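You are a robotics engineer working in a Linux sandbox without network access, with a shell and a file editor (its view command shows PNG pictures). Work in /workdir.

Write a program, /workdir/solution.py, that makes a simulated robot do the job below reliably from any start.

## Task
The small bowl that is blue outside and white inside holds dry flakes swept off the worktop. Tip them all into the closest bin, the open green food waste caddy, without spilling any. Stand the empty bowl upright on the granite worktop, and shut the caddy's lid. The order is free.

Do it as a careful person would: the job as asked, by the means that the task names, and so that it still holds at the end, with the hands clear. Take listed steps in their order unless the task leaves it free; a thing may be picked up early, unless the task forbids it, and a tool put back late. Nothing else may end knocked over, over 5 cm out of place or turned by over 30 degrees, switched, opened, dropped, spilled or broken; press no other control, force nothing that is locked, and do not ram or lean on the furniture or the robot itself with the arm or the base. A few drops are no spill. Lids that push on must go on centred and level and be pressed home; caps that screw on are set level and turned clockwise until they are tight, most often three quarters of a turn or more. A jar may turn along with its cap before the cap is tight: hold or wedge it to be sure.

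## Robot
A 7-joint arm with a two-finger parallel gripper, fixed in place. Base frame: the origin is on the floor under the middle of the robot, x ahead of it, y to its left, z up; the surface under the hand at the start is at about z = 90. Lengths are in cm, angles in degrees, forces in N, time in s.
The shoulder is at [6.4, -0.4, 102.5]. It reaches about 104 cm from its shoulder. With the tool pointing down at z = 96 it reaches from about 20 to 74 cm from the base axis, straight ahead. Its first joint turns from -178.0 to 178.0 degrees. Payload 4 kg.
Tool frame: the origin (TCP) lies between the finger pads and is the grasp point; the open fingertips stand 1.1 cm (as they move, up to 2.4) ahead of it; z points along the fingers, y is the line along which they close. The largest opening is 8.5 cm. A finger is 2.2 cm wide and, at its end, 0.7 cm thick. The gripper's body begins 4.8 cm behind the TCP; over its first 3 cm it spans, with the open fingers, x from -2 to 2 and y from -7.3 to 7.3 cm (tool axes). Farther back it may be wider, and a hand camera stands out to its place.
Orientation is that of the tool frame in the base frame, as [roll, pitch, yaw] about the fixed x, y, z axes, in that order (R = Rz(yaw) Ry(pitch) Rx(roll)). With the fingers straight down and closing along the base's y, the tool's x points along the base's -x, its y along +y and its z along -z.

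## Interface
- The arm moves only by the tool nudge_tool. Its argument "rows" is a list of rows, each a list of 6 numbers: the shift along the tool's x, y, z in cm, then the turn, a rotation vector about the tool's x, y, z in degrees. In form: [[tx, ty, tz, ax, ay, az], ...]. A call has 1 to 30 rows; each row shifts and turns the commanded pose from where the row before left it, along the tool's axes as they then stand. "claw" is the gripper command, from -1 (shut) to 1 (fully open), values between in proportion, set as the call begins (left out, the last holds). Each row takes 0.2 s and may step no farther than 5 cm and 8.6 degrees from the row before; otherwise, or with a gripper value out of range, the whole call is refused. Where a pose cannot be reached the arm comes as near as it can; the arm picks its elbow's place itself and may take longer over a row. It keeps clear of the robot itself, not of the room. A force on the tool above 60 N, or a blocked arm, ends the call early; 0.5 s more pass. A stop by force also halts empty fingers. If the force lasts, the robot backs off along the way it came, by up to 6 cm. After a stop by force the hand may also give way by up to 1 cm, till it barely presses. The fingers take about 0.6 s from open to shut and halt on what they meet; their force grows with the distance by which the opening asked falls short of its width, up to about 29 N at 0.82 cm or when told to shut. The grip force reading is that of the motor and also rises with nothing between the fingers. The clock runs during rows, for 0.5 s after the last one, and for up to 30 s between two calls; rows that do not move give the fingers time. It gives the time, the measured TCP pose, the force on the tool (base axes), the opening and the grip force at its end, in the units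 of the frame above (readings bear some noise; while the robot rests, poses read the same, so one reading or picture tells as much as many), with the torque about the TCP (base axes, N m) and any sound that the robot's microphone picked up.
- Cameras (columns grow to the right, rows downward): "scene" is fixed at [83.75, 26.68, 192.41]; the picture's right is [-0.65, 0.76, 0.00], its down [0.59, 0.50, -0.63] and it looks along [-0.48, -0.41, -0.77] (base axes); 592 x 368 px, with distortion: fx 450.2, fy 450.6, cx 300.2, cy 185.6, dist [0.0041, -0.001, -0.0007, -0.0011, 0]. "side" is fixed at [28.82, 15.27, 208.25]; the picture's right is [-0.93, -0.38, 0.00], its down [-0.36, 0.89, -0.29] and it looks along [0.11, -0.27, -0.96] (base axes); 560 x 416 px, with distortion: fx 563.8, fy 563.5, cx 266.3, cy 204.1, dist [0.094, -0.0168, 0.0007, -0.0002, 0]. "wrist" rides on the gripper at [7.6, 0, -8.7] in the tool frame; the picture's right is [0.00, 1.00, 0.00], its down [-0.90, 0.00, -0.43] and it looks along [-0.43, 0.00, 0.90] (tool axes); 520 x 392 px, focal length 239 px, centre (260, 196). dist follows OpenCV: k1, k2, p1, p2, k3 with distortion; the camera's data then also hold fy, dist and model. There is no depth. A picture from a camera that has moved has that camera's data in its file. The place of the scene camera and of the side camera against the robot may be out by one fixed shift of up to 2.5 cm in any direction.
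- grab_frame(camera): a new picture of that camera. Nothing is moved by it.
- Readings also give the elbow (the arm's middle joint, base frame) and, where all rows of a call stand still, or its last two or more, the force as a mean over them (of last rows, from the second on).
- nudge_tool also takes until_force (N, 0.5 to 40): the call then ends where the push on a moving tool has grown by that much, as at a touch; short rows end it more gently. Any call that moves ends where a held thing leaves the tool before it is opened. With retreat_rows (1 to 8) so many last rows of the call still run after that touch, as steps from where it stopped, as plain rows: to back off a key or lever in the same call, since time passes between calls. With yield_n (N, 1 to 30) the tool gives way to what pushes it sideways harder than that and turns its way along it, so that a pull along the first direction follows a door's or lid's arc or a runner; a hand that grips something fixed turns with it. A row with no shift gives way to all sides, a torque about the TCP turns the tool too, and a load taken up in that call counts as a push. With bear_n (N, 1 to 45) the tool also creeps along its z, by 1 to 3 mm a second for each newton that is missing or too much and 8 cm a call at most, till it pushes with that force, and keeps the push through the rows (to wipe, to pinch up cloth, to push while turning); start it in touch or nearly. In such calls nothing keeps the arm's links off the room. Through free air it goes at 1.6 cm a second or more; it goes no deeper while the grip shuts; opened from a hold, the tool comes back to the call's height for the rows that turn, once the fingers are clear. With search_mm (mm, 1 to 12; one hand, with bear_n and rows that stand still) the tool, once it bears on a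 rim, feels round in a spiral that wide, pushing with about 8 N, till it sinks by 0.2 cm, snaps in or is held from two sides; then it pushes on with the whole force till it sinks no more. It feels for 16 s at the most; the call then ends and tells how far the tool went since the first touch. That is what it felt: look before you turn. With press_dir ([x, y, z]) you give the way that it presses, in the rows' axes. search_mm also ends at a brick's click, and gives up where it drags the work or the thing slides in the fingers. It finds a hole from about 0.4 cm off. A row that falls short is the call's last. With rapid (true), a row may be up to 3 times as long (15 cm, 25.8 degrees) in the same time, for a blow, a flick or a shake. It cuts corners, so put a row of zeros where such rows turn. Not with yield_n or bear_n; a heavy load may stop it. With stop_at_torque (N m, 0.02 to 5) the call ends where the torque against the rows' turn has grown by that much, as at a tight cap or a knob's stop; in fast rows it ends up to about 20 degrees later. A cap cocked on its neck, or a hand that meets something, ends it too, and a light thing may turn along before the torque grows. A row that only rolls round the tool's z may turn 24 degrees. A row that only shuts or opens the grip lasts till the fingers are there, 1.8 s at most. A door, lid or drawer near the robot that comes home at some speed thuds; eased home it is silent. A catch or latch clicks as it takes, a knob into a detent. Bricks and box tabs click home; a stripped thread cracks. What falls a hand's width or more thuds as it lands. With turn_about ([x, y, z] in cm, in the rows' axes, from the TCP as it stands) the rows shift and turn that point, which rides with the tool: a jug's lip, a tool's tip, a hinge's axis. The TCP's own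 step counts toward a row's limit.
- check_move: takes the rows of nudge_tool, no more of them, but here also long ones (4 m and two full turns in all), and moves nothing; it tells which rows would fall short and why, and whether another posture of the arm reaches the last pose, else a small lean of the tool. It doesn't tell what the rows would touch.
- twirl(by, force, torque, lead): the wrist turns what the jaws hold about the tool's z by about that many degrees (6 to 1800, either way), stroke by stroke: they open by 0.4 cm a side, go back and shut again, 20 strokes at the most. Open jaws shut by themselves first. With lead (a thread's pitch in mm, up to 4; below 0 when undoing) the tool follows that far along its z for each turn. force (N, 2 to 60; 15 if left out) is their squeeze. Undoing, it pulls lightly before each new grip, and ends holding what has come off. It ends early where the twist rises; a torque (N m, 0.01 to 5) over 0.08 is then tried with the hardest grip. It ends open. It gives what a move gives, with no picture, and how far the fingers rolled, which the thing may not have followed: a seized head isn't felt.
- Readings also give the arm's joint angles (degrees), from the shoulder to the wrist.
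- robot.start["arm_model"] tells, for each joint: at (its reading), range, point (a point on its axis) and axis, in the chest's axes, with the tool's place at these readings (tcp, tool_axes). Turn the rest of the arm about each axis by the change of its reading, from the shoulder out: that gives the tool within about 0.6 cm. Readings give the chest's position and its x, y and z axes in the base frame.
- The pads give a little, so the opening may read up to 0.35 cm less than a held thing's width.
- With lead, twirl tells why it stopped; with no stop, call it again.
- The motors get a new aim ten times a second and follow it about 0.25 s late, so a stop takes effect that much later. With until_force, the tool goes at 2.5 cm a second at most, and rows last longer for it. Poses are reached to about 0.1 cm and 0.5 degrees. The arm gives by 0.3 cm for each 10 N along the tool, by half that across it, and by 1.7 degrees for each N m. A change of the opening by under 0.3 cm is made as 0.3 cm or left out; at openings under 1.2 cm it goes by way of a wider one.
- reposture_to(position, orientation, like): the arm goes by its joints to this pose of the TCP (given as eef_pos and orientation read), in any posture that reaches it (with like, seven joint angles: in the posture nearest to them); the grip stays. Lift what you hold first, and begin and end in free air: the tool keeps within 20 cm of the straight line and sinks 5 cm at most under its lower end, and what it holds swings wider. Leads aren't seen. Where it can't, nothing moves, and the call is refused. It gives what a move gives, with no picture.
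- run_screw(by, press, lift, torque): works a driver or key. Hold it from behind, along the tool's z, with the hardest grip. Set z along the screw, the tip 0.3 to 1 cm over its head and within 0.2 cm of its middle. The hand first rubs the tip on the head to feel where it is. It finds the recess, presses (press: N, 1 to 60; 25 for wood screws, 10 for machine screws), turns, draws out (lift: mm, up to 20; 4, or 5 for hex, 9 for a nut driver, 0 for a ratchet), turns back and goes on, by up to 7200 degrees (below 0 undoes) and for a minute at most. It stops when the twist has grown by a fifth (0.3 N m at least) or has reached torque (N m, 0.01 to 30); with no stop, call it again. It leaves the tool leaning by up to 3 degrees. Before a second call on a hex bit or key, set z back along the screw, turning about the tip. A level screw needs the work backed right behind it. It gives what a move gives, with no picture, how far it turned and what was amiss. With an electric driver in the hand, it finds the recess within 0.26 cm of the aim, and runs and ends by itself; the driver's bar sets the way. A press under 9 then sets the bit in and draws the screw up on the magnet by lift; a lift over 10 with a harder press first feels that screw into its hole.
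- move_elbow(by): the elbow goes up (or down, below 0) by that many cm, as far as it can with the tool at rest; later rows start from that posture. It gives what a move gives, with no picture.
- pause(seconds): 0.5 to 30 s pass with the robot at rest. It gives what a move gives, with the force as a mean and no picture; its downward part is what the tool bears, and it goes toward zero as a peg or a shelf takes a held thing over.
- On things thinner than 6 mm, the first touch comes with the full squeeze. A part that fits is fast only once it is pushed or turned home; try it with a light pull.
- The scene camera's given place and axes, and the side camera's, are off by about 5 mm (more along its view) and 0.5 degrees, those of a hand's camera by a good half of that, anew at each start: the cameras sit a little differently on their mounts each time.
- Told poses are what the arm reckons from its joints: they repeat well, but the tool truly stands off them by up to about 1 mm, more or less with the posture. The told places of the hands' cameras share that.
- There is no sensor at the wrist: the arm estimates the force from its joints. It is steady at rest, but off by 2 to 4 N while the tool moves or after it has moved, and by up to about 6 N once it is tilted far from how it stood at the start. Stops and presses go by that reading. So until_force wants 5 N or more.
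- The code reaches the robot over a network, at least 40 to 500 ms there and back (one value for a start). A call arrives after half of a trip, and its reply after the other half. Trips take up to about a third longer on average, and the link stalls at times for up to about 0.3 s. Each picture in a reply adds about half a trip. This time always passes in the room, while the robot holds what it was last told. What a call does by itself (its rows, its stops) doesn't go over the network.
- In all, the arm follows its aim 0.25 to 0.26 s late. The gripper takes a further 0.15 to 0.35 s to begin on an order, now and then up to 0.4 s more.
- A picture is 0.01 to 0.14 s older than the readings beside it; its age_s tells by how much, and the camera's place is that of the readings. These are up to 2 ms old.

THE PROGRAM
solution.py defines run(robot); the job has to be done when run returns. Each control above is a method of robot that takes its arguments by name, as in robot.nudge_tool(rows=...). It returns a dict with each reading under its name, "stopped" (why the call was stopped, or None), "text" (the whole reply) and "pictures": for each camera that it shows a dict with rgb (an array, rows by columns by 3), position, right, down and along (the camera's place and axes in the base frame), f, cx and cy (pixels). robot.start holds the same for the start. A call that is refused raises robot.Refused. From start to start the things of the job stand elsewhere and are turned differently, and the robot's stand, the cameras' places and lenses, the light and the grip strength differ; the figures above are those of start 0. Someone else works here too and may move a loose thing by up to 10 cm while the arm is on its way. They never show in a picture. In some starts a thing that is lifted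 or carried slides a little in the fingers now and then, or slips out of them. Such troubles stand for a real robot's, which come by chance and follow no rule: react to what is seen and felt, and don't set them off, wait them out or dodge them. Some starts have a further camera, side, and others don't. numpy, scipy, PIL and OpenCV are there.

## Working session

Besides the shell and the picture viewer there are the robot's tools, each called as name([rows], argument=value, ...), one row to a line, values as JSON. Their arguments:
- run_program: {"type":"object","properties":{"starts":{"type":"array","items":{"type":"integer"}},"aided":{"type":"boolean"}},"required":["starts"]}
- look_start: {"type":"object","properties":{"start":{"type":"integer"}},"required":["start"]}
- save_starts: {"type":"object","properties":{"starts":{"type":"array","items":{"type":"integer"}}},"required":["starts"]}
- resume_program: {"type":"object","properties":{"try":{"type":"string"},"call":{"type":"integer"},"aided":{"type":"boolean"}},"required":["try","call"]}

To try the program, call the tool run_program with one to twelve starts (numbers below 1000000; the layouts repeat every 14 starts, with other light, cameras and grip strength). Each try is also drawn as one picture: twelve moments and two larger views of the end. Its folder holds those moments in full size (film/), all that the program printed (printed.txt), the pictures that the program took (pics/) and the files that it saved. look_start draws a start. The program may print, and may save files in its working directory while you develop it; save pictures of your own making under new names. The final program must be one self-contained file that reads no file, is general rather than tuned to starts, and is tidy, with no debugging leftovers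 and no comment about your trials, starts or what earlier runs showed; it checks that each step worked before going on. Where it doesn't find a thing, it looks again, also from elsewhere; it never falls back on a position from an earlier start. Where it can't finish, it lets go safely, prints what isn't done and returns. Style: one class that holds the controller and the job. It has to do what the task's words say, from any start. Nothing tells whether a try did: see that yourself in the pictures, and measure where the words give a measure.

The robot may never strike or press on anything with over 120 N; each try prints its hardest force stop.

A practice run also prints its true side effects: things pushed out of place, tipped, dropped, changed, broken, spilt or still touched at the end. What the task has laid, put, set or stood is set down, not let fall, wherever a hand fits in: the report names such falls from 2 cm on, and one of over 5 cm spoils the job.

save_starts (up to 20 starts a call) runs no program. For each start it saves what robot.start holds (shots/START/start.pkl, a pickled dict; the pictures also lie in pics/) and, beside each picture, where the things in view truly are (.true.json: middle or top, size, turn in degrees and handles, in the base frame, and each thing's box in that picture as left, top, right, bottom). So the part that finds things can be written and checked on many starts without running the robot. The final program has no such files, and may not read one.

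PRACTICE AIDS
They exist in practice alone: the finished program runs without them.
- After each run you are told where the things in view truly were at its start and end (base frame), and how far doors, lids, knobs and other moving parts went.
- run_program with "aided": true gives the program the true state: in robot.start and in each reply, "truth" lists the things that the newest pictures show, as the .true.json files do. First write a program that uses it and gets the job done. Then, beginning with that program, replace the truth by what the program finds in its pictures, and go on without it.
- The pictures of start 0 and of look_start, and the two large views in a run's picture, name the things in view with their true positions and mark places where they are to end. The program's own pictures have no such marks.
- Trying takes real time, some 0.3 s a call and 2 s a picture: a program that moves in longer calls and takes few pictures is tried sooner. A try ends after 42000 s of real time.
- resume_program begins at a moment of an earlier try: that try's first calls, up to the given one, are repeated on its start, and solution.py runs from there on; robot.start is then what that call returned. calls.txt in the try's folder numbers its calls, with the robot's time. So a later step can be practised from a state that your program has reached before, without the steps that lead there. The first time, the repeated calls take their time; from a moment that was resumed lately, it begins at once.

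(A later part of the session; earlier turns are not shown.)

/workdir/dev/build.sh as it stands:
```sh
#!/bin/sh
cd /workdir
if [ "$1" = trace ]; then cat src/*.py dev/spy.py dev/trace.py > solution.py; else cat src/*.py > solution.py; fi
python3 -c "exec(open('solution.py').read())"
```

View /workdir/dev/m.png

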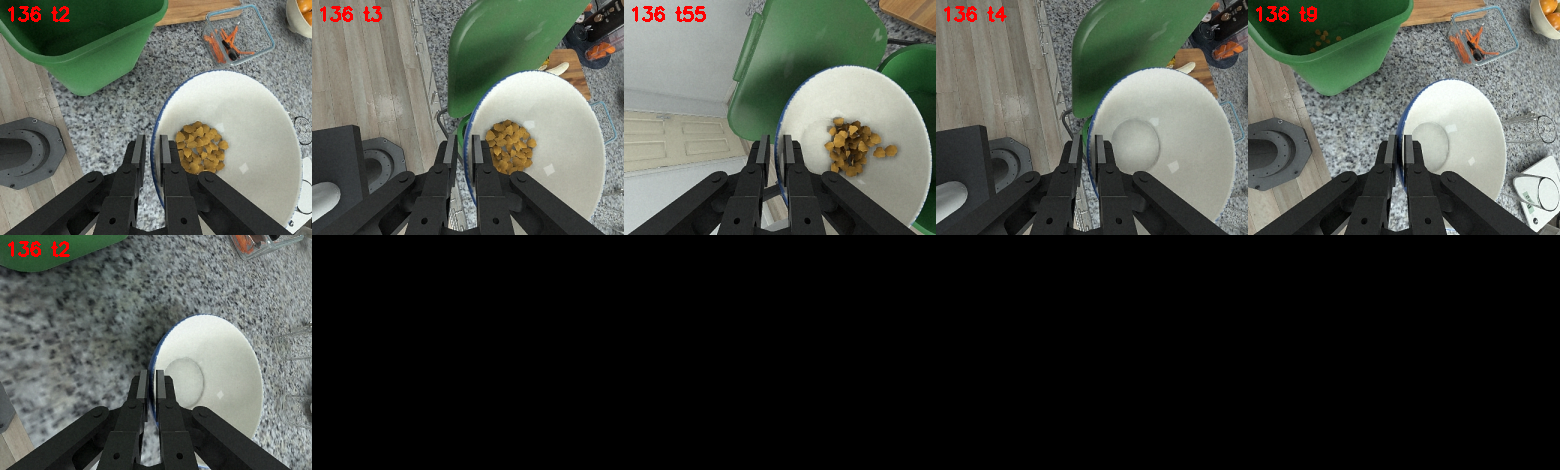

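```bash
cd /workdir && dev/build.sh && wc solution.py && sed -n 1,420p solution.py
```

```text
 1079  6317 54475 solution.py
"""Tip the bowl's flakes into the caddy, stand the bowl on the worktop and shut the caddy.

The bowl and the caddy are found by laying their outlines over the pictures. Each move is
first played through on a model of the arm, which picks the grip, the side to pour from and
the way there. Lengths are in cm, angles in degrees and forces in N.
"""
import cv2
import numpy as np
from scipy.ndimage import map_coordinates
from scipy.spatial.transform import Rotation, Slerp

TIP, STAND, SHUT = "tip the flakes into the caddy", "stand the bowl on the worktop", "shut the caddy's lid"

X, Y, Z = np.eye(3)
WORKTOP = 90.0
CLUTTER_TOP = WORKTOP + 16.0        # clear glassware can't be seen, so travel stays above it

# The bowl's frame lies in the middle of its rim: z is up, x leads away from the fingers.
BOWL_RADIUS, INNER_RADIUS, BOWL_HEIGHT, FOOT_RADIUS = 7.45, 7.1, 6.8, 3.1
WALL_LEAN = 20.0
UP_THE_WALL = np.array([-np.sin(np.radians(WALL_LEAN)), 0, np.cos(np.radians(WALL_LEAN))])
PINCH = np.array([-7.1, 0.0, -1.4])
RIM_OPENING = 4.0
FLAKE_AREA = 0.15                   # square cm; one flake shows as more

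# The caddy's frame lies under its middle: z is up, x leads away from the hinge.
CADDY_HALF, CADDY_FOOT_HALF, CADDY_HEIGHT, CORNER = (9.5, 10.8), (7.4, 8.7), 18.8, 3.8
HINGE = np.array([-9.5, 0.0, 18.9])
LID_LENGTH, LID_THICKNESS, LID_OPEN, LID_DOWN = 20.2, 1.2, 108, 3
MOST_PRESS = 50.0
DOUBT = 0.04                        # by so much a change has to fit the pictures better to be believed

# Balls (x, y, z, radius) that cover the hand, in tool axes; the first two are the shut fingers.
HAND = np.array([
    [0, 0, 1.2, 1.3], [0, 0, -1, 1.7], [0, 2.6, -3.5, 2.3], [0, -2.6, -3.5, 2.3],
    [0, 4.6, -6.2, 2.6], [0, -4.6, -6.2, 2.6], [0, 0, -8.5, 4], [0, 0, -12.5, 4.3],
    [8.3, 0, -10.2, 2.7], [-5, 0, -10, 3], [5.5, 2.6, -15.5, 3], [5.5, -2.6, -15.5, 3],
    [0, 0, -17, 4.3], [0, 0, -22, 4.6], [0, 0, -26.5, 5.3]])
RADII = np.array([*HAND[:, 3], 6, 6, 7, 5.5, 5, 5, 5, 6])      # the hand's balls, then the arm's
MAST, MAST_RADIUS = np.array([-4.0, 15.0]), 7.0

# The bowl's way, and the choices that are open in planning it.
LIFT, SAG, POUR_TILT = 19.0, 3.0, 135.0
TILTS = np.linspace(0, POUR_TILT, 10)
GRIP_BOUNDS = dict(slant=(-42, 42), swivel=(-60, 60))
PICK_BOUNDS = dict(round=(-50, 75), lift_x=(-7, 1), lift_y=(-6, 6))
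CARRY_BOUNDS = dict(out_x=(-1, 0.6), out_y=(-0.9, 0.9), out_z=(0, 1), in_x=(-1, 0.6), in_y=(-0.9, 0.9),
                    in_z=(0, 1), sway=(-60, 60))
POUR_BOUNDS = dict(lip=(-65, 65), twist=(-80, 80), veer=(-25, 25), hover=(0, 12), gap=(3, 11),
                   aim_x=(-3, 3), aim_y=(-3, 3))
MOST_COST = 30.0


class Trouble(Exception):
    """A step of the job didn't work."""


def turn(axis, angle):
    """Rotation matrices about a unit axis, for any array of angles."""
    cross = np.cross(np.eye(3), axis)
    angle = np.radians(np.asarray(angle, float))[..., None, None]
    return np.eye(3) + np.sin(angle) * cross + (1 - np.cos(angle)) * (cross @ cross)


def apply(axes, vector):
    return (axes @ np.asarray(vector, float)[..., None])[..., 0]


def inverse(axes):
    return np.swapaxes(axes, -1, -2)


def vec(*parts):
    return np.stack(np.broadcast_arrays(*parts), -1).astype(float)


def length(vector):
    return np.sqrt(np.square(vector).sum(-1))


def bearing(vector):
    return np.degrees(np.arctan2(vector[..., 1], vector[..., 0]))


def lean(vector):
    """The angle between a vector and straight up."""
    return np.degrees(np.arctan2(length(vector[..., :2]), vector[..., 2]))


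def wrap(angle):
    return (angle + 180) % 360 - 180


def short_of(value, wanted):
    """A cost that grows from where a value falls below what is wanted."""
    return np.square(np.maximum(wanted - value, 0))


def too_near(distance, wanted):
    """A cost for too little room, which soars before things touch."""
    return short_of(distance, wanted) + 40 * short_of(distance, 1.2)


def slab_distance(points, middle, half, corner):
    """Signed distance from a box whose upright edges are rounded."""
    over = np.abs(points - middle) - half
    x, y, z = over[..., 0] + corner, over[..., 1] + corner, over[..., 2]
    side = np.hypot(np.maximum(x, 0), np.maximum(y, 0)) + np.minimum(np.maximum(x, y), 0) - corner
    return np.hypot(np.maximum(side, 0), np.maximum(z, 0)) + np.minimum(np.maximum(side, z), 0)


def ring(radius, height, count):
    return apply(turn(Z, np.arange(count) * 360 / count), [radius, 0, height])


def rounded_rectangle(half, corner, height):
    arcs = apply(turn(Z, 7.5 + 15 * np.arange(24)), [corner, 0, height])
    return arcs + np.sign(arcs) * [half[0] - corner, half[1] - corner, 0]


CADDY_SHAPE = np.concatenate([rounded_rectangle(CADDY_HALF, CORNER, CADDY_HEIGHT),
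                              rounded_rectangle(CADDY_FOOT_HALF, 3, 0)])
LID_SHAPE = np.concatenate([rounded_rectangle(CADDY_HALF, CORNER, z) for z in (0, LID_THICKNESS)]) - HINGE * X


def project(view, points):
    """The columns and rows at which a view shows these points."""
    local = (points - view["place"]) @ view["axes"].T
    x, y = np.moveaxis(local[..., :2] / np.maximum(local[..., 2:], 1), -1, 0)
    k1, k2, p1, p2, k3 = view["distortion"]
    r2 = np.minimum(x * x + y * y, 1)
    gain = 1 + r2 * (k1 + r2 * (k2 + r2 * k3)) + 2 * (p1 * y + p2 * x)
    return vec(x * gain + p2 * r2, y * gain + p1 * r2) * view["focal"] + view["centre"]


def scale(view, points):
    """Pixels to the cm at these points."""
    return view["focal"][0] / np.maximum((points - view["place"]) @ view["axes"][2], 1)


def sample(image, pixels):
    """An image's values between its pixels, and zero outside it."""
    return map_coordinates(image, [pixels[..., 1], pixels[..., 0]], output=float, order=1)


def silhouette(view, *solids):
    """The pixels that convex solids cover, each given by points on it."""
    mask = np.zeros(view["size"], np.uint8)
    for solid in solids:
        ahead = solid[(solid - view["place"]) @ view["axes"][2] > 1]
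        if len(ahead) > 2:
            outline = cv2.convexHull(np.round(16 * project(view, ahead)).astype(np.int32))
            cv2.fillConvexPoly(mask, outline, 1, shift=4)
    return mask.view(bool)


def grow(mask, pixels):
    disc = cv2.getStructuringElement(cv2.MORPH_ELLIPSE, (2 * pixels + 1,) * 2)
    return cv2.dilate(mask.astype(np.uint8), disc) > 0


class CaddyJob:
    """The arm's controller, its eyes and the job."""

    def __init__(self, robot):
        self.robot = robot
        self.reading = robot.start
        self.model = {key: np.array(value, float) for key, value in robot.start["arm_model"].items()}
        self.chest = np.array(robot.start["chest position"])
        self.random = np.random.default_rng(0)
        self.camera_shifts = {name: np.zeros(3) for name in robot.start["pictures"]}
        self.views = {}         # what the cameras have shown since the last move
        self.caddy = None       # x, y and bearing of the caddy's frame
        self.lid = LID_OPEN
        self.bowl = None        # middle of the rim, where the bowl stands or last stood
        self.grip = None        # the tool's place and axes in the frame of the held bowl
        self.first_grip = None  # the same before any slide
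        self.plan = {}          # the choices that make up the bowl's way
        self.clicked = False
        self.to_do = {TIP, STAND, SHUT}

    # ---- The model of the arm ----

    def pose(self):
        axes = Rotation.from_euler("xyz", self.reading["orientation"], degrees=True).as_matrix()
        return np.array(self.reading["eef_pos"]), axes

    def joints(self):
        return np.array(self.reading["joint angles"])

    def forward(self, joints):
        """The tool's place and axes, and each joint's place and axis, at these joint angles."""
        axes = np.broadcast_to(np.eye(3), joints.shape[:-1] + (3, 3))
        place, last, hubs, spindles = self.chest, np.zeros(3), [], []
        for i, (point, axis) in enumerate(zip(self.model["point"], self.model["axis"])):
            place, last = place + axes @ (point - last), point
            hubs.append(place)
            spindles.append(axes @ axis)
            axes = axes @ turn(axis / length(axis), joints[..., i] - self.model["at"][i])
        return (place + axes @ (self.model["tcp"] - last), axes @ self.model["tool_axes"].T,
                np.stack(hubs, -2), np.stack(spindles, -2))

    def settle(self, joints, place, axes, steps):
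        """Joint angles that bring the tool to a pose with the least motion, as the arm does it."""
        for _ in range(steps):
            tcp, now, hubs, spindles = self.forward(joints)
            rates = np.concatenate([np.cross(spindles, tcp[..., None, :] - hubs) / 30, spindles], -1)
            miss = np.concatenate([(place - tcp) / 30, np.cross(now, axes, axis=-2).sum(-1) / 2], -1)
            push = np.linalg.solve(inverse(rates) @ rates + 1e-3 * np.eye(6), miss[..., None])
            joints = joints + np.clip(np.degrees(rates @ push)[..., 0], -40, 40)
        return joints

    def posture(self, place, axes, swivel):
        """Joint angles for a pose, with the elbow swivelled from the top."""
        points = self.model["point"]
        upper, fore = length(points[3] - points[1]), length(points[5] - points[3])
        reach = place - length(self.model["tcp"] - points[5]) * axes[..., 2] - self.chest - points[1]
        span = length(reach)
        spread = np.degrees(np.arccos(np.clip((upper**2 + span**2 - fore**2) / (2 * upper * span), -1, 0.999)))
        elbow = apply(turn(Z, bearing(reach)) @ turn(Y, lean(reach)) @ turn(Z, swivel) @ turn(Y, -spread), upper * Z)
        behind = (elbow * reach)[..., :2].sum(-1) < 0
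        q1, q2 = wrap(bearing(elbow) + 180 * behind), np.where(behind, -1, 1) * lean(elbow)
        frame = turn(Z, q1) @ turn(Y, q2)
        forearm = apply(inverse(frame), reach - elbow)
        q3, q4 = -bearing(forearm), lean(forearm)
        hand = inverse(frame @ turn(Z, -q3) @ turn(Y, q4)) @ axes
        q5, q6, q7 = -bearing(hand[..., 2]), lean(hand[..., 2]), bearing(hand[..., 2, :])
        return self.settle(vec(q1, q2, q3, q4, q5, q6, q7), place, axes, 3)

    def follow(self, joints, places, axes):
        """The joint angles along each of many paths of the tool."""
        path = [np.broadcast_to(joints, (len(places), 7))]
        for k in range(places.shape[1]):
            path.append(self.settle(path[-1], places[:, k], axes[:, k], 2))
        return np.stack(path[1:], 1)

    def body(self, joints):
        """The middles of the balls that cover the hand and the arm."""
        tcp, axes, hubs, _ = self.forward(joints)
        shoulder, elbow, wrist = (hubs[..., i:i + 1, :] for i in (1, 3, 5))
        balls = [tcp[..., None, :] + HAND[:, :3] @ inverse(axes),
                 shoulder + np.linspace(0.55, 1, 3)[:, None] * (elbow - shoulder),
                 elbow + np.linspace(0.2, 1, 5)[:, None] * (wrist - elbow)]
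        return np.concatenate(balls, -2)

    # ---- The model of the room ----

    @staticmethod
    def caddy_frame(caddy):
        return np.array([caddy[0], caddy[1], WORKTOP]), turn(Z, caddy[2])

    def caddy_distance(self, points, lid=None):
        """Distance from the caddy, its handle and its lid; a given lid angle may swing down from there."""
        place, axes = self.caddy_frame(self.caddy)
        local = (points - place) @ axes
        x, y, z = np.moveaxis(local - HINGE, -1, 0)
        angle = np.radians(self.lid) if lid is None else np.minimum(np.abs(np.arctan2(z, x)), np.radians(lid))
        on_lid = vec(x * np.cos(angle) + z * np.sin(angle), y, z * np.cos(angle) - x * np.sin(angle))
        half_lid = np.array([LID_LENGTH / 2, CADDY_HALF[1], LID_THICKNESS / 2])
        return np.minimum.reduce([
            slab_distance(local, CADDY_HEIGHT / 2 * Z, [*CADDY_HALF, CADDY_HEIGHT / 2], CORNER),
            slab_distance(local, [-6.3, 0, 15.5], [6.9, 11.7, 1.2], 1.0),
            slab_distance(on_lid, half_lid * [1, 0, 1], half_lid, CORNER)])

    def strain(self, joints, balls):
        """A cost for postures near the joints' ends or near the robot's own mast and column."""
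        low, high = self.model["range"].T
        ends = short_of(np.minimum(joints - low, high - joints), 14).sum(-1) / 25
        stretch = short_of(joints[..., 3], 28) / 80
        mast = (length(balls[..., :2] - MAST) - RADII).min(-1) - MAST_RADIUS
        column = length(balls[..., :10, :2] - self.model["point"][0, :2]).min(-1)
        return ends + stretch + short_of(mast, 3) + short_of(column, 20) / 4

    def path_cost(self, joints, places, axes):
        """What it costs the arm to run these paths, its joint angles and the balls that it sweeps."""
        path = self.follow(joints, places, axes)
        balls = self.body(path)
        miss = length(balls[..., :len(HAND), :] - places[..., None, :] - HAND[:, :3] @ inverse(axes))
        steps = np.abs(np.diff(path, axis=1)).max(-1)
        cost = (self.strain(path, balls).max(1) + 10 * short_of(0.3, miss.max((1, 2)))
                + short_of(20, steps.max(1)) / 100 + steps.sum(1) / 400)
        return cost, path, balls

    def search(self, cost, bounds, count=200, rounds=8, near=None):
        """The cheapest choice within named bounds, and its cost, by breeding random choices."""
        low, high = np.array([np.ravel(ends) for ends in bounds.values()], float).T
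        choices, costs = np.empty((0, len(low))), np.empty(0)
        fresh = vec(*(near[key] for key in bounds)) if near else self.random.uniform(low, high, (3 * count, len(low)))
        for spread in np.geomspace(0.12 if near else 0.25, 0.025, rounds):
            choices = np.concatenate([choices, fresh])
            costs = np.concatenate([costs, cost(dict(zip(bounds, fresh.T)))])
            best = np.argsort(costs)[:max(4, int(count * spread / 2))]
            choices, costs = choices[best], costs[best]
            noise = self.random.normal(size=(count, len(low))) * (self.random.random((count, len(low))) < 0.5)
            fresh = np.clip(self.random.choice(choices, count) + spread * (high - low) * noise, low, high)
        return dict(zip(bounds, choices[:1].T)), costs[0]

    # ---- Moving ----

    def note(self, reading):
        self.reading, self.views = reading, {}
        self.clicked |= "click" in str(reading.get("heard"))

    def nudge(self, rows, **options):
        self.note(self.robot.nudge_tool(rows=np.asarray(rows, float).tolist(), **options))

    def set_opening(self, opening):
        self.nudge(np.zeros((1, 6)), claw=float(np.clip(opening / 4.25 - 1, -1, 1)))

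    def move(self, places, axes, pace=1.0, **options):
        """Run the tool smoothly through these poses. Tells whether it got to the last one."""
        here, now = self.pose()
        places = np.vstack([here, places])
        turns = Rotation.from_matrix(np.concatenate([now[None], np.reshape(axes, (-1, 3, 3))]))
        angles = np.degrees((turns[:-1].inv() * turns[1:]).magnitude())
        spans = np.maximum(length(np.diff(places, axis=0)) / 4, angles / 7) / pace
        marks = np.concatenate([[0], np.cumsum(spans + 1e-6)])
        stages = np.linspace(0, marks[-1], int(marks[-1] / 26) + 2)
        for begin, end in zip(stages, stages[1:]):
            ranks = np.arange(1, np.ceil(end - begin) + 3)
            speeds = np.minimum(np.minimum(ranks, ranks[::-1]), 3)
            at = np.minimum(begin + (end - begin) * np.cumsum([0, *speeds]) / speeds.sum(), marks[-1])
            way = vec(*(np.interp(at, marks, column) for column in places.T))
            held = Slerp(marks, turns)(at)
            self.nudge(np.hstack([held[:-1].inv().apply(np.diff(way, axis=0)),
                                  (held[:-1].inv() * held[1:]).as_rotvec(degrees=True)]), **options)
            if self.reading["stopped"] or length(self.pose()[0] - way[-1]) > 1.5:
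                return False
        return (turns[-1].inv() * Rotation.from_matrix(self.pose()[1])).magnitude() < np.radians(5)

    def shift(self, offset, pace=1.0, **options):
        place, axes = self.pose()
        return self.move(place + offset, axes, pace, **options)

    def free_air_cost(self, balls, room=5):
        near = (self.caddy_distance(balls) - RADII).min(-1)
        return short_of(near, room) / 2 + short_of((balls[..., 2] - RADII).min(-1), CLUTTER_TOP + 2) / 2

    def back_off(self, room=5):
        """Take the empty hand straight out into free air."""
        place, axes = self.pose()

        def cost(c):
            offset = vec(c["x"], c["y"], c["z"])
            places = place + np.linspace(0.1, 1, 8)[:, None] * offset[:, None]
            arm, _, balls = self.path_cost(self.joints(), places, np.broadcast_to(axes, places.shape + (3,)))
            near = self.free_air_cost(balls, room)
            return arm / 2 + near.max(1) + near.mean(1) + 2 * near[:, -1] + length(offset) / 10

        c, _ = self.search(cost, dict(x=(-10, 10), y=(-10, 10), z=(0, 15)), 100)
        offset = vec(c["x"], c["y"], c["z"])[0]
        if length(offset) > 1:
            self.shift(offset)

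    def travel(self, goal):
        """Take the empty hand to a posture, round the caddy and over the clutter. Tells whether it got there."""
        begin = self.joints()
        share = np.linspace(0, 1, 37)
        bends = np.stack([np.interp(share, [0, 1 / 3, 2 / 3, 1], peak) for peak in np.eye(4)[1:3]], -1)

        def paths(c):
            detours = vec(*c.values()).reshape(-1, 2, 7)
            return begin + share[:, None] * (goal - begin) + bends @ (60 * detours * np.abs(detours))

        def trouble(path):
            balls = self.body(path)
            return self.free_air_cost(balls) + self.strain(path, balls) / 2

        def cost(c):
            path = paths(c)
            near = trouble(path)
            return near.max(1) + 4 * near.mean(1) + length(np.diff(path, axis=1)).sum(1) / 100

        bounds = {i: (-1, 1) for i in range(14)}
        path = paths(dict.fromkeys(bounds, np.zeros(1)))[0]
        allowed = trouble(path)[[0, -1]].max()
        stops = [36] if np.abs(goal - begin).max() < 50 else [12, 24, 36]
        if trouble(path).max() > allowed + 0.3:
            path, stops = paths(self.search(cost, bounds, 120)[0])[0], [12, 24, 36]
        if trouble(path).max() > max(allowed + 1, 6):
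            return False
        for last, stop in zip([0] + stops, stops):
            places, axes, _, _ = self.forward(path[last + 1:stop + 1])
            try:
                self.note(self.robot.reposture_to(
                    position=places[-1].tolist(), like=path[stop].tolist(),
                    orientation=Rotation.from_matrix(axes[-1]).as_euler("xyz", degrees=True).tolist()))
            except self.robot.Refused:
                if not self.move(places, axes):
                    return False
            if self.reading["stopped"] or self.watch_caddy():
                return False
        return length(self.body(self.joints()) - self.body(goal)).max() < 4

    def travel_cost(self, joints):
        return length((joints - self.joints()) * [1, 1, 1, 1, 0.7, 1, 0.5]) / 150


    # ---- Seeing ----

    def look(self, *cameras):
        """The present views from these cameras, or from all."""
        cameras = cameras or self.camera_shifts
        for name in cameras:
            if name not in self.views:
                self.views[name] = self.read_picture(name, self.robot.grab_frame(camera=name)["pictures"][name])
        return [self.views[name] for name in cameras]

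    def read_picture(self, name, picture):
        """A view: the camera's data and maps of the colours, of plain patches and of what the robot doesn't hide."""
        soft = cv2.GaussianBlur(np.asarray(picture["rgb"], np.float32), (0, 0), 0.8) + 15
        red, green, blue = np.moveaxis(soft, -1, 0)
        view = dict(name=name, size=red.shape, place=picture["position"] + self.camera_shifts[name],
                    axes=np.array([picture["right"], picture["down"], picture["along"]]),
                    focal=vec(picture["f"], picture.get("fy", picture["f"])),
                    centre=vec(picture["cx"], picture["cy"]) - 0.5, distortion=picture.get("dist", np.zeros(5)),
                    green=green > 1.1 * np.maximum(red, blue), blue=(blue > 1.4 * red) & (blue > 1.15 * green),
                    amber=(red > 1.6 * blue) & (red > 1.1 * green) & (green > 1.15 * blue))
        edges = np.hypot(*np.gradient(np.log(soft.mean(-1)))) > (0.027 if name == "wrist" else 0.04)
        busy = (edges & ~grow(view["amber"], 4)) | view["green"] | view["blue"]
```

```bash
cd /workdir && sed -n 420,760p solution.py
```

```text
        busy = (edges & ~grow(view["amber"], 4)) | view["green"] | view["blue"]
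        _, labels, stats, _ = cv2.connectedComponentsWithStats(busy.astype(np.uint8))
        busy &= stats[labels, cv2.CC_STAT_AREA] > 40
        view["plain"] = cv2.distanceTransform((~busy).astype(np.uint8), cv2.DIST_L2, 5)
        view["shown"] = ~silhouette(view, *self.robot_solids(name))
        return view

    def robot_solids(self, camera):
        """The parts of the robot that may come between a camera and the worktop."""
        place, axes = self.pose()
        gap = self.reading["opening"] / 2
        tip = [[1.4, gap - 0.5, 2.8], [1.4, gap + 1.3, 2.8], [1.4, gap - 0.5, -2], [1.4, gap + 2.2, -2]]
        link = [[1.9, gap - 0.5, -2.4], [1.9, gap + 2.8, -2.4], [1.9, gap / 2, -6], [1.9, gap + 5, -6]]
        place = place - gap**2 / 15 * axes[:, 2]
        solids = [place + np.concatenate([np.multiply(part, [face, side, 1]) for face in (-1, 1)]) @ axes.T
                  for part in (tip, link) for side in (-1, 1)]
        if camera != "wrist":
            ball = np.concatenate([ring(1, 0, 8), ring(0.6, 0.85, 6), ring(0.6, -0.85, 6)])
            balls = self.body(self.joints())[:, None] + (RADII[:, None, None] + 1) * ball
            solids += [*balls, *np.concatenate([balls[len(HAND) + 1:], balls[len(HAND):-1]], 1)]
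        return solids

    def caddy_solids(self, caddy, lid):
        place, axes = self.caddy_frame(caddy)
        return place + CADDY_SHAPE @ axes.T, place + (HINGE + LID_SHAPE @ turn(Y, lid)) @ axes.T

    def green_match(self, views):
        """A measure, up to 1, of how well a caddy with its lid at some angle covers the green in these views."""
        cases = []
        for view in views:
            shown = view["shown"]
            if self.grip is not None:
                middle, frame = self.held_bowl()
                shown = shown & ~silhouette(view, middle + 1.1 * self.bowl_shell() @ frame.T)
            cases.append((view, view["green"] & shown, ~view["green"] & shown))
        greens = np.array([np.count_nonzero(green) for _, green, _ in cases])
        weights = 1 / (greens + 5000)

        def match(caddy, lid):
            counts = []
            solids = self.caddy_solids(caddy, lid)
            for view, green, other in cases:
                covered = silhouette(view, *solids)
                counts.append([np.count_nonzero(covered & green), np.count_nonzero(covered & other)])
            hits, misses = weights @ counts
            return hits / (weights @ greens + misses / 2 + 0.02)

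        return match

    def fit_caddy(self, match, lid, guess, reach, swing, count=40, rounds=10):
        """The caddy's best place within reach of a guess, and its score."""
        spans = dict(x=reach, y=reach, turned=swing)
        c, price = self.search(lambda c: [-match(guess + step, lid) for step in vec(*c.values())],
                               {key: (-span, span) for key, span in spans.items()}, count, rounds,
                               near=dict.fromkeys(spans, np.zeros(1)))
        return guess + vec(*c.values())[0], -price

    @staticmethod
    def rim_match(view, middles, frames, band):
        """A measure, up to 1, of how well a view shows an edge along a rim with a plain band inside it."""
        rim, inner = (project(view, middles[..., None, :] + ring(radius, 0, 60) @ inverse(frames))
                      for radius in (INNER_RADIUS, INNER_RADIUS - band))
        width = length(rim - inner) + 1e-6
        fits = np.minimum(sample(view["plain"], inner) / width, 1) - np.minimum(sample(view["plain"], rim) / width, 1)
        shown = sample(view["shown"], rim) * sample(view["shown"] & ~view["green"], inner)
        return (fits * shown).sum(-1) / (0.8 * shown.sum(-1) + 12)

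    def spot_caddy(self, views):
        """The open caddy's place from these views alone, and its score."""
        match = self.green_match(views)
        places = [vec(x, y, 0) for x in range(35, 96, 6) for y in range(-66, 67, 6)]
        place = max(places, key=lambda place: match(place, LID_OPEN))
        found = [self.fit_caddy(match, LID_OPEN, place + turned * Z, 18, 45, 24, 7) for turned in range(0, 360, 60)]
        return self.fit_caddy(match, LID_OPEN, max(found, key=lambda fit: fit[1])[0], 8, 25)

    def align_camera(self, view):
        """Correct a fixed camera's place by the caddy, whose own place is known."""
        def cost(c):
            return [length(shift)**2 / 2000 - self.green_match([dict(view, place=view["place"] + shift)])(self.caddy, self.lid)
                    for shift in vec(*c.values())]

        c, price = self.search(cost, dict.fromkeys("xyz", (-3.5, 3.5)), 30)
        if -price > 0.75:
            view["place"] += vec(*c.values())[0]
            self.camera_shifts[view["name"]] += vec(*c.values())[0]

    def fit_bowl(self, view, guess, reach):
        """The middle of the standing bowl's rim within reach of a guess, and its match."""
        span = np.linspace(-reach, reach, 3 * reach + 1)
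        places = guess + vec(span[:, None], span, 0).reshape(-1, 3)
        place = places[self.rim_match(view, places, np.eye(3), 2).argmax()]
        c, price = self.search(lambda c: (c["z"] / 4)**2 - self.rim_match(view, place + vec(*c.values()), np.eye(3), 1),
                               dict.fromkeys("xyz", (-1.5, 1.5)), 80)
        return place + vec(c["x"], c["y"], 0)[0], -price

    def fit_held_bowl(self, view, grip):
        """The grip that a view of the hand's camera shows, if it began as this one, and its match."""
        place, axes = self.pose()
        base = axes @ grip[1].T
        wall = turn(Y, -WALL_LEAN)

        def poses(c):
            frames = base @ turn(Y, c["sag"]) @ turn(wall[:, 0], c["slew"])
            pinch = place + apply(base, PINCH - grip[0] + vec(c["x"], c["y"], 0))
            return pinch - apply(frames, PINCH + c["slide"][:, None] * wall[:, 2]), frames

        def cost(band):
            return lambda c: (c["x"] / 4)**2 + (c["y"] / 12)**2 - self.rim_match(view, *poses(c), band)

        bounds = dict(sag=(-25, 45), slew=(-40, 40), slide=(-1, 4), x=(-1.5, 1.5), y=(-3, 3))
        found = [self.search(cost(2), bounds, 150, 8, near)[0] for near in (None, None, dict.fromkeys(bounds, np.zeros(1)))]
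        c, price = min((self.search(cost(0.8), bounds, 150, 12, near) for near in found), key=lambda fit: fit[1])
        middle, frame = (part[0] for part in poses(c))
        frame = frame @ turn(Z, bearing((middle - place) @ frame) - bearing(-grip[0]))
        return ((place - middle) @ frame, frame.T @ axes), -price

    @staticmethod
    def flake_area(view, middle, frame=np.eye(3)):
        """How many square cm of flakes a view shows through the bowl's mouth."""
        mouth = silhouette(view, middle + ring(INNER_RADIUS - 0.7, 0, 24) @ frame.T)
        return np.count_nonzero(mouth & view["amber"]) / scale(view, middle - 5 * frame[:, 2])**2

    def spot_bowls(self, view):
        """The places within the arm's reach that look most like the bowl in this view, each after its score."""
        places = vec(np.arange(25, 100, 0.8)[:, None], np.arange(-80, 80, 0.8), WORKTOP + BOWL_HEIGHT).reshape(-1, 3)
        places = places[(length(places - self.chest) < 105) & (self.caddy_distance(places) > 3)]
        matches = self.rim_match(view, places, np.eye(3), 2)
        found = []
        for _ in range(4):
            place, match = self.fit_bowl(view, places[matches.argmax()], 1)
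            matches[length(places - place) < 8] = -1
            blue = np.count_nonzero(silhouette(view, place + 1.1 * self.bowl_shell()) & view["blue"])
            signs = min(self.flake_area(view, place) / 4, 1) + min(blue / scale(view, place)**2 / 4, 1)
            found.append((match * (1 + signs / 2), place))
        return found

    # ---- Planning the bowl's way ----

    @staticmethod
    def rim_grip(side, slant):
        """The tool's place and axes in the bowl's frame when it pinches the wall under the rim."""
        wall = turn(Y, 180 - WALL_LEAN + np.abs(slant) / 12)
        axes = wall @ turn(Z, np.where(side < 0, -90, 90)) @ turn(Y, slant)
        return PINCH + (1 - np.abs(slant) / 55)[..., None] * wall[..., 2] - axes[..., 2], axes

    @staticmethod
    def tool_path(middles, frames, grip):
        """The tool's poses for these poses of the bowl."""
        return middles + apply(frames, grip[0][..., None, :]), frames @ grip[1][..., None, :, :]

    def held_bowl(self):
        """The middle of the held bowl's rim, and its axes."""
        place, axes = self.pose()
        frame = axes @ self.grip[1].T
        return place - frame @ self.grip[0], frame

    @staticmethod
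    def bowl_shell():
        return np.concatenate([ring(BOWL_RADIUS, 0, 16), ring(6.2, -3.5, 10), ring(FOOT_RADIUS, -BOWL_HEIGHT, 6)])

    @staticmethod
    def carry_path(c, begin, end, heading, swing):
        """A level bowl's poses on a curve from one place to another, while it swings round."""
        share = np.linspace(0, 1, 17)
        bulge = 4 * share * (1 - share) * vec(np.minimum(length(end - begin) / 20, 1))
        out, home = (vec(c[key + "x"], c[key + "y"], c[key + "z"])[..., None] for key in ("out_", "in_"))
        detour = 30 * bulge[:, None] * ((1 - share) * out * np.abs(out) + share * home * np.abs(home))
        middles = begin[..., None] + share * (end - begin)[..., None] + detour
        return inverse(middles), turn(Z, vec(heading) + share * vec(wrap(swing)) + bulge * vec(c["sway"]))

    def tilt_path(self, c, tilts=TILTS):
        """The bowl's poses while it tilts with its lip over the caddy's mouth."""
        share = np.minimum(tilts / POUR_TILT, 1)
        toward = turn(Z, vec(c["heading"] + c["lip"]) + share * (vec(c["twist"]) + 4 * (1 - share) * vec(c["veer"])))
        tilted = toward @ turn(Y, tilts)
        hang = -((self.bowl_shell() - BOWL_RADIUS * X) @ inverse(turn(Y, tilts)))[..., 2].min(-1)
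        height = hang + vec(c["gap"]) + vec(c["hover"]) * np.maximum(1 - tilts / 80, 0)
        aim = vec(self.caddy[0] + c["aim_x"], self.caddy[1] + c["aim_y"], WORKTOP + CADDY_HEIGHT)
        lips = aim[:, None] + height[..., None] * Z - toward[..., 0]
        return lips - BOWL_RADIUS * tilted[..., 0], tilted @ turn(Z, -vec(c["lip"]))

    def lift_path(self, c):
        """The bowl's poses from where it stands up to the height of travel."""
        share = np.linspace(0, 1, 5)
        spot = self.bowl + vec(c.get("spot_x", 0), c.get("spot_y", 0), 0)
        middles = spot[..., None, :] + share[:, None] * vec(c["lift_x"], c["lift_y"], LIFT)[:, None]
        return middles, turn(Z, vec(bearing(self.bowl - self.chest) + c["round"]) + 0 * share)

    def hover_pose(self, c):
        return [part[:, 0] for part in self.tilt_path(c, TILTS[:1])]

    def path_to_caddy(self, c, middle, frame):
        heading = bearing(frame[..., 0])
        return self.carry_path(c, middle, self.hover_pose(c)[0], heading, c["heading"] - heading)

    def laden_cost(self, joints, middles, frames, grip, high=slice(None)):
        """The cost of taking the bowl along these poses; the high ones have to clear the clutter."""
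        cost, path, balls = self.path_cost(joints, *self.tool_path(middles, frames, grip))
        shell = middles[..., None, :] + self.bowl_shell() @ inverse(frames)
        near = (self.caddy_distance(balls) - RADII).min(1)
        lowest = np.minimum((balls[..., 2] - RADII).min(-1), shell[..., 2].min(-1))[:, high].min(1)
        sag = SAG * np.maximum(frames[:, high, 2:, 2:], 0) * Z
        return (cost + too_near(near[:, :len(HAND)].min(1), 3.5) + too_near(near[:, len(HAND):].min(1), 5) / 2
                + 2 * too_near(self.caddy_distance(shell[:, high]).min((1, 2)), 3)
                + short_of(self.caddy_distance(shell[:, high, 16:] - sag).min((1, 2)), 2.5) / 2
                + too_near(lowest - CLUTTER_TOP + 1, 2.5)
                + length(np.diff(middles, axis=1)).sum(1) / 50), path, balls

    @staticmethod
    def style_cost(c):
        """A cost for pouring from high up, off the mouth's middle or near the fingers."""
        return ((c["lip"] / 50)**2 + (c["twist"] / 100)**2 + (c["veer"] / 50)**2
                + (c["hover"] / 15)**2 + ((c["gap"] - 3) / 4)**2 + (c["aim_x"]**2 + c["aim_y"]**2) / 6)

    def hover_posture(self, c):
        places, axes = self.tool_path(*self.tilt_path(c, TILTS[:1]), self.rim_grip(c["side"], c["slant"]))
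        return self.posture(places[:, 0], axes[:, 0], c["swivel"])

    def pour_cost(self, c):
        grip = self.rim_grip(c["side"], c["slant"])
        cost = self.laden_cost(self.hover_posture(c), *self.tilt_path(c), grip)[0]
        return cost + self.style_cost(c) + (c["slant"] / 28)**2

    def way_back(self, c, middle, frame):
        """The bowl's poses from this one back to where it stands."""
        middles, frames = self.lift_path(c)
        heading = bearing(frames[:, -1, :, 0])
        carry = self.carry_path(c, middles[:, -1], middle, heading, bearing(frame[..., 0]) - heading)
        return [np.concatenate([low[:, :-1], high], 1)[:, ::-1] for low, high in zip((middles, frames), carry)]

    def landing_cost(self, c, joints, middles, frames, grip):
        """The cost of a way back, and the arm's path. The hand should come low only on the robot's side of the bowl."""
        cost, path, balls = self.laden_cost(joints, middles, frames, grip, slice(2, -4))
        hand = balls[:, -1] - middles[:, -1:]
        depth = np.clip(CLUTTER_TOP - balls[:, -1, :, 2] + RADII, 0, 5)
        outside = np.maximum(length(hand[..., :2]) + RADII - BOWL_RADIUS, 0)
        beyond = np.clip((hand[..., 0] + RADII + 8) / 8, 0.1, 3)
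        rising = self.caddy_distance(middles[:, -4:, None] + self.bowl_shell()).min((1, 2))
        return (cost + (depth * outside * beyond).max(1) / 20 + short_of(rising, 2.5)
                + too_near((balls[:, -1, 2:, 2] - RADII[2:]).min(1) - WORKTOP, 2)
                + (c["lift_x"]**2 + c["lift_y"]**2) / 40 + (c["sway"] / 80)**2), path

    def fetch(self, c):
        """The cost of the pick and the carry, and the posture over the bowl that they begin from."""
        way = self.way_back(c, *self.hover_pose(c))
        cost, path = self.landing_cost(c, self.hover_posture(c), *way, self.rim_grip(c["side"], c["slant"]))
        return cost + self.travel_cost(path[:, -5]), path[:, -5]

    def plan_job(self):
        """A grip, a way to the caddy and a way to pour that suit the arm together."""
        pours = [self.search(self.pour_cost, dict(side=(side, side), heading=(heading, heading + 60),
                                                  **GRIP_BOUNDS, **POUR_BOUNDS), 200, 10)
                 for side in (-1, 1) for heading in range(-210, 150, 60)]
        plans = []
        for pour, price in sorted(pours, key=lambda found: found[1]):
            if plans and price + 1.5 > min(found[1] for found in plans):
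                break
            fixed = {key: (value, value) for key, value in pour.items()}
            draft, _ = self.search(lambda c: self.fetch(c)[0], dict(**fixed, **PICK_BOUNDS, **CARRY_BOUNDS))
            bounds = dict(side=fixed["side"], heading=(pour["heading"] - 40, pour["heading"] + 40),
                          **GRIP_BOUNDS, **POUR_BOUNDS, **PICK_BOUNDS, **CARRY_BOUNDS)
            plans.append(self.search(lambda c: self.pour_cost(c) + self.fetch(c)[0], bounds, 150, 12, near=draft))
        return min(plans, key=lambda found: found[1])

    def revise_plan(self, cost, bounds):
        """Fit these choices of the plan to how things stand now, unless they still suit."""
        c = {key: self.plan.get(key, np.zeros(1)) for key in bounds}
        price = cost(c)[0]
        if price > 3:
            c, price = self.search(cost, bounds, 120, 8, near=c)
        if price > 8:
            c, price = min((c, price), self.search(cost, bounds, 300, 14), key=lambda found: found[1])
        self.plan.update(c)
        return price

    def route_to_caddy(self):
        """The held bowl's poses from where it is to where the pouring begins."""
        held = self.held_bowl()

        def cost(c):
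            way = [np.concatenate(parts, 1) for parts in zip(self.path_to_caddy(c, *held), self.tilt_path(c))]
            return self.laden_cost(self.joints(), *way, self.grip, slice(2, None))[0] + self.style_cost(c)

        heading = self.plan["heading"]
        if self.revise_plan(cost, dict(heading=(heading - 70, heading + 70), **POUR_BOUNDS, **CARRY_BOUNDS)) > MOST_COST:
            raise Trouble("the arm can't pour with this grip")
        return [part[0] for part in self.path_to_caddy(self.plan, *held)]

    def route_back(self):
        """The held bowl's poses from where it is to where it comes down to the worktop."""
        held = self.held_bowl()

        def cost(c):
            aside = (c["spot_x"]**2 + c["spot_y"]**2) / 3
            return aside + self.landing_cost(c, self.joints(), *self.way_back(c, *held), self.grip)[0]

        self.revise_plan(cost, dict(spot_x=(-2, 2), spot_y=(-5, 5), **PICK_BOUNDS, **CARRY_BOUNDS))
        return [part[0, :-4] for part in self.way_back(self.plan, *held)]

    # ---- Planning the work on the lid ----

    def plan_lid_stroke(self, angles, along, across, most_lean):
        """A posture and the tool's poses that lead the shut fingertips on the lid through these angles."""
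        place, frame = self.caddy_frame(self.caddy)

        def stroke(c):
            spot = vec(c["along"], c["across"], LID_THICKNESS + HAND[0, 3])[:, None]
            tips = place + (HINGE + apply(turn(Y, -angles), spot)) @ frame.T
            axes = turn(Z, c["toward"]) @ turn(Y, 180 - c["lean"]) @ turn(Z, c["roll"])
            places = tips - apply(axes, HAND[0, :3])[:, None]
            joints = self.posture(places[:, 0], axes, c["swivel"])
            return joints, places, np.repeat(axes[:, None], len(angles), 1)

        def cost(c):
            joints, places, axes = stroke(c)
            total, _, balls = self.path_cost(joints, places, axes)
            near = self.caddy_distance(balls, np.minimum(angles, self.lid)[:, None]) - RADII
            margin = -slab_distance(vec(c["along"], c["across"], 0), -HINGE * X, [*CADDY_HALF, 9], CORNER)
            return (total + short_of(near[:, 0].min(1), 3.5) + 3 * short_of(near[:, :, 2:6].min((1, 2)), 1.2)
                    + short_of(near[:, :, 6:].min((1, 2)), 3) + self.travel_cost(joints)
                    + short_of((balls[..., 2] - RADII).min((1, 2)), CLUTTER_TOP + 2)
                    + short_of(margin, 3) * 0.7 + (c["across"] / across)**2 * 0.7 + (c["lean"] / most_lean)**2 / 2)

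        bounds = dict(along=along, across=(-across, across), toward=(-180, 180), lean=(0, most_lean),
                      roll=(-200, 200), swivel=(-45, 45))
        c, price = self.search(cost, bounds, 300)
        if price > MOST_COST:
            raise Trouble("the arm can't get at the lid")
        return [part[0] for part in stroke(c)]

    # ---- Planning a view ----

    def plan_view(self, points):
        """A posture in which the hand's camera sees all these points, clear of the fingers."""
        picture = self.robot.start["pictures"]["wrist"]
        first = Rotation.from_euler("xyz", self.robot.start["orientation"], degrees=True).as_matrix()
        lens = (picture["position"] - np.array(self.robot.start["eef_pos"])) @ first
        optics = np.array([picture["right"], picture["down"], picture["along"]]) @ first
        middle = (points.min(0) + points.max(0)) / 2

        def stance(c):
```

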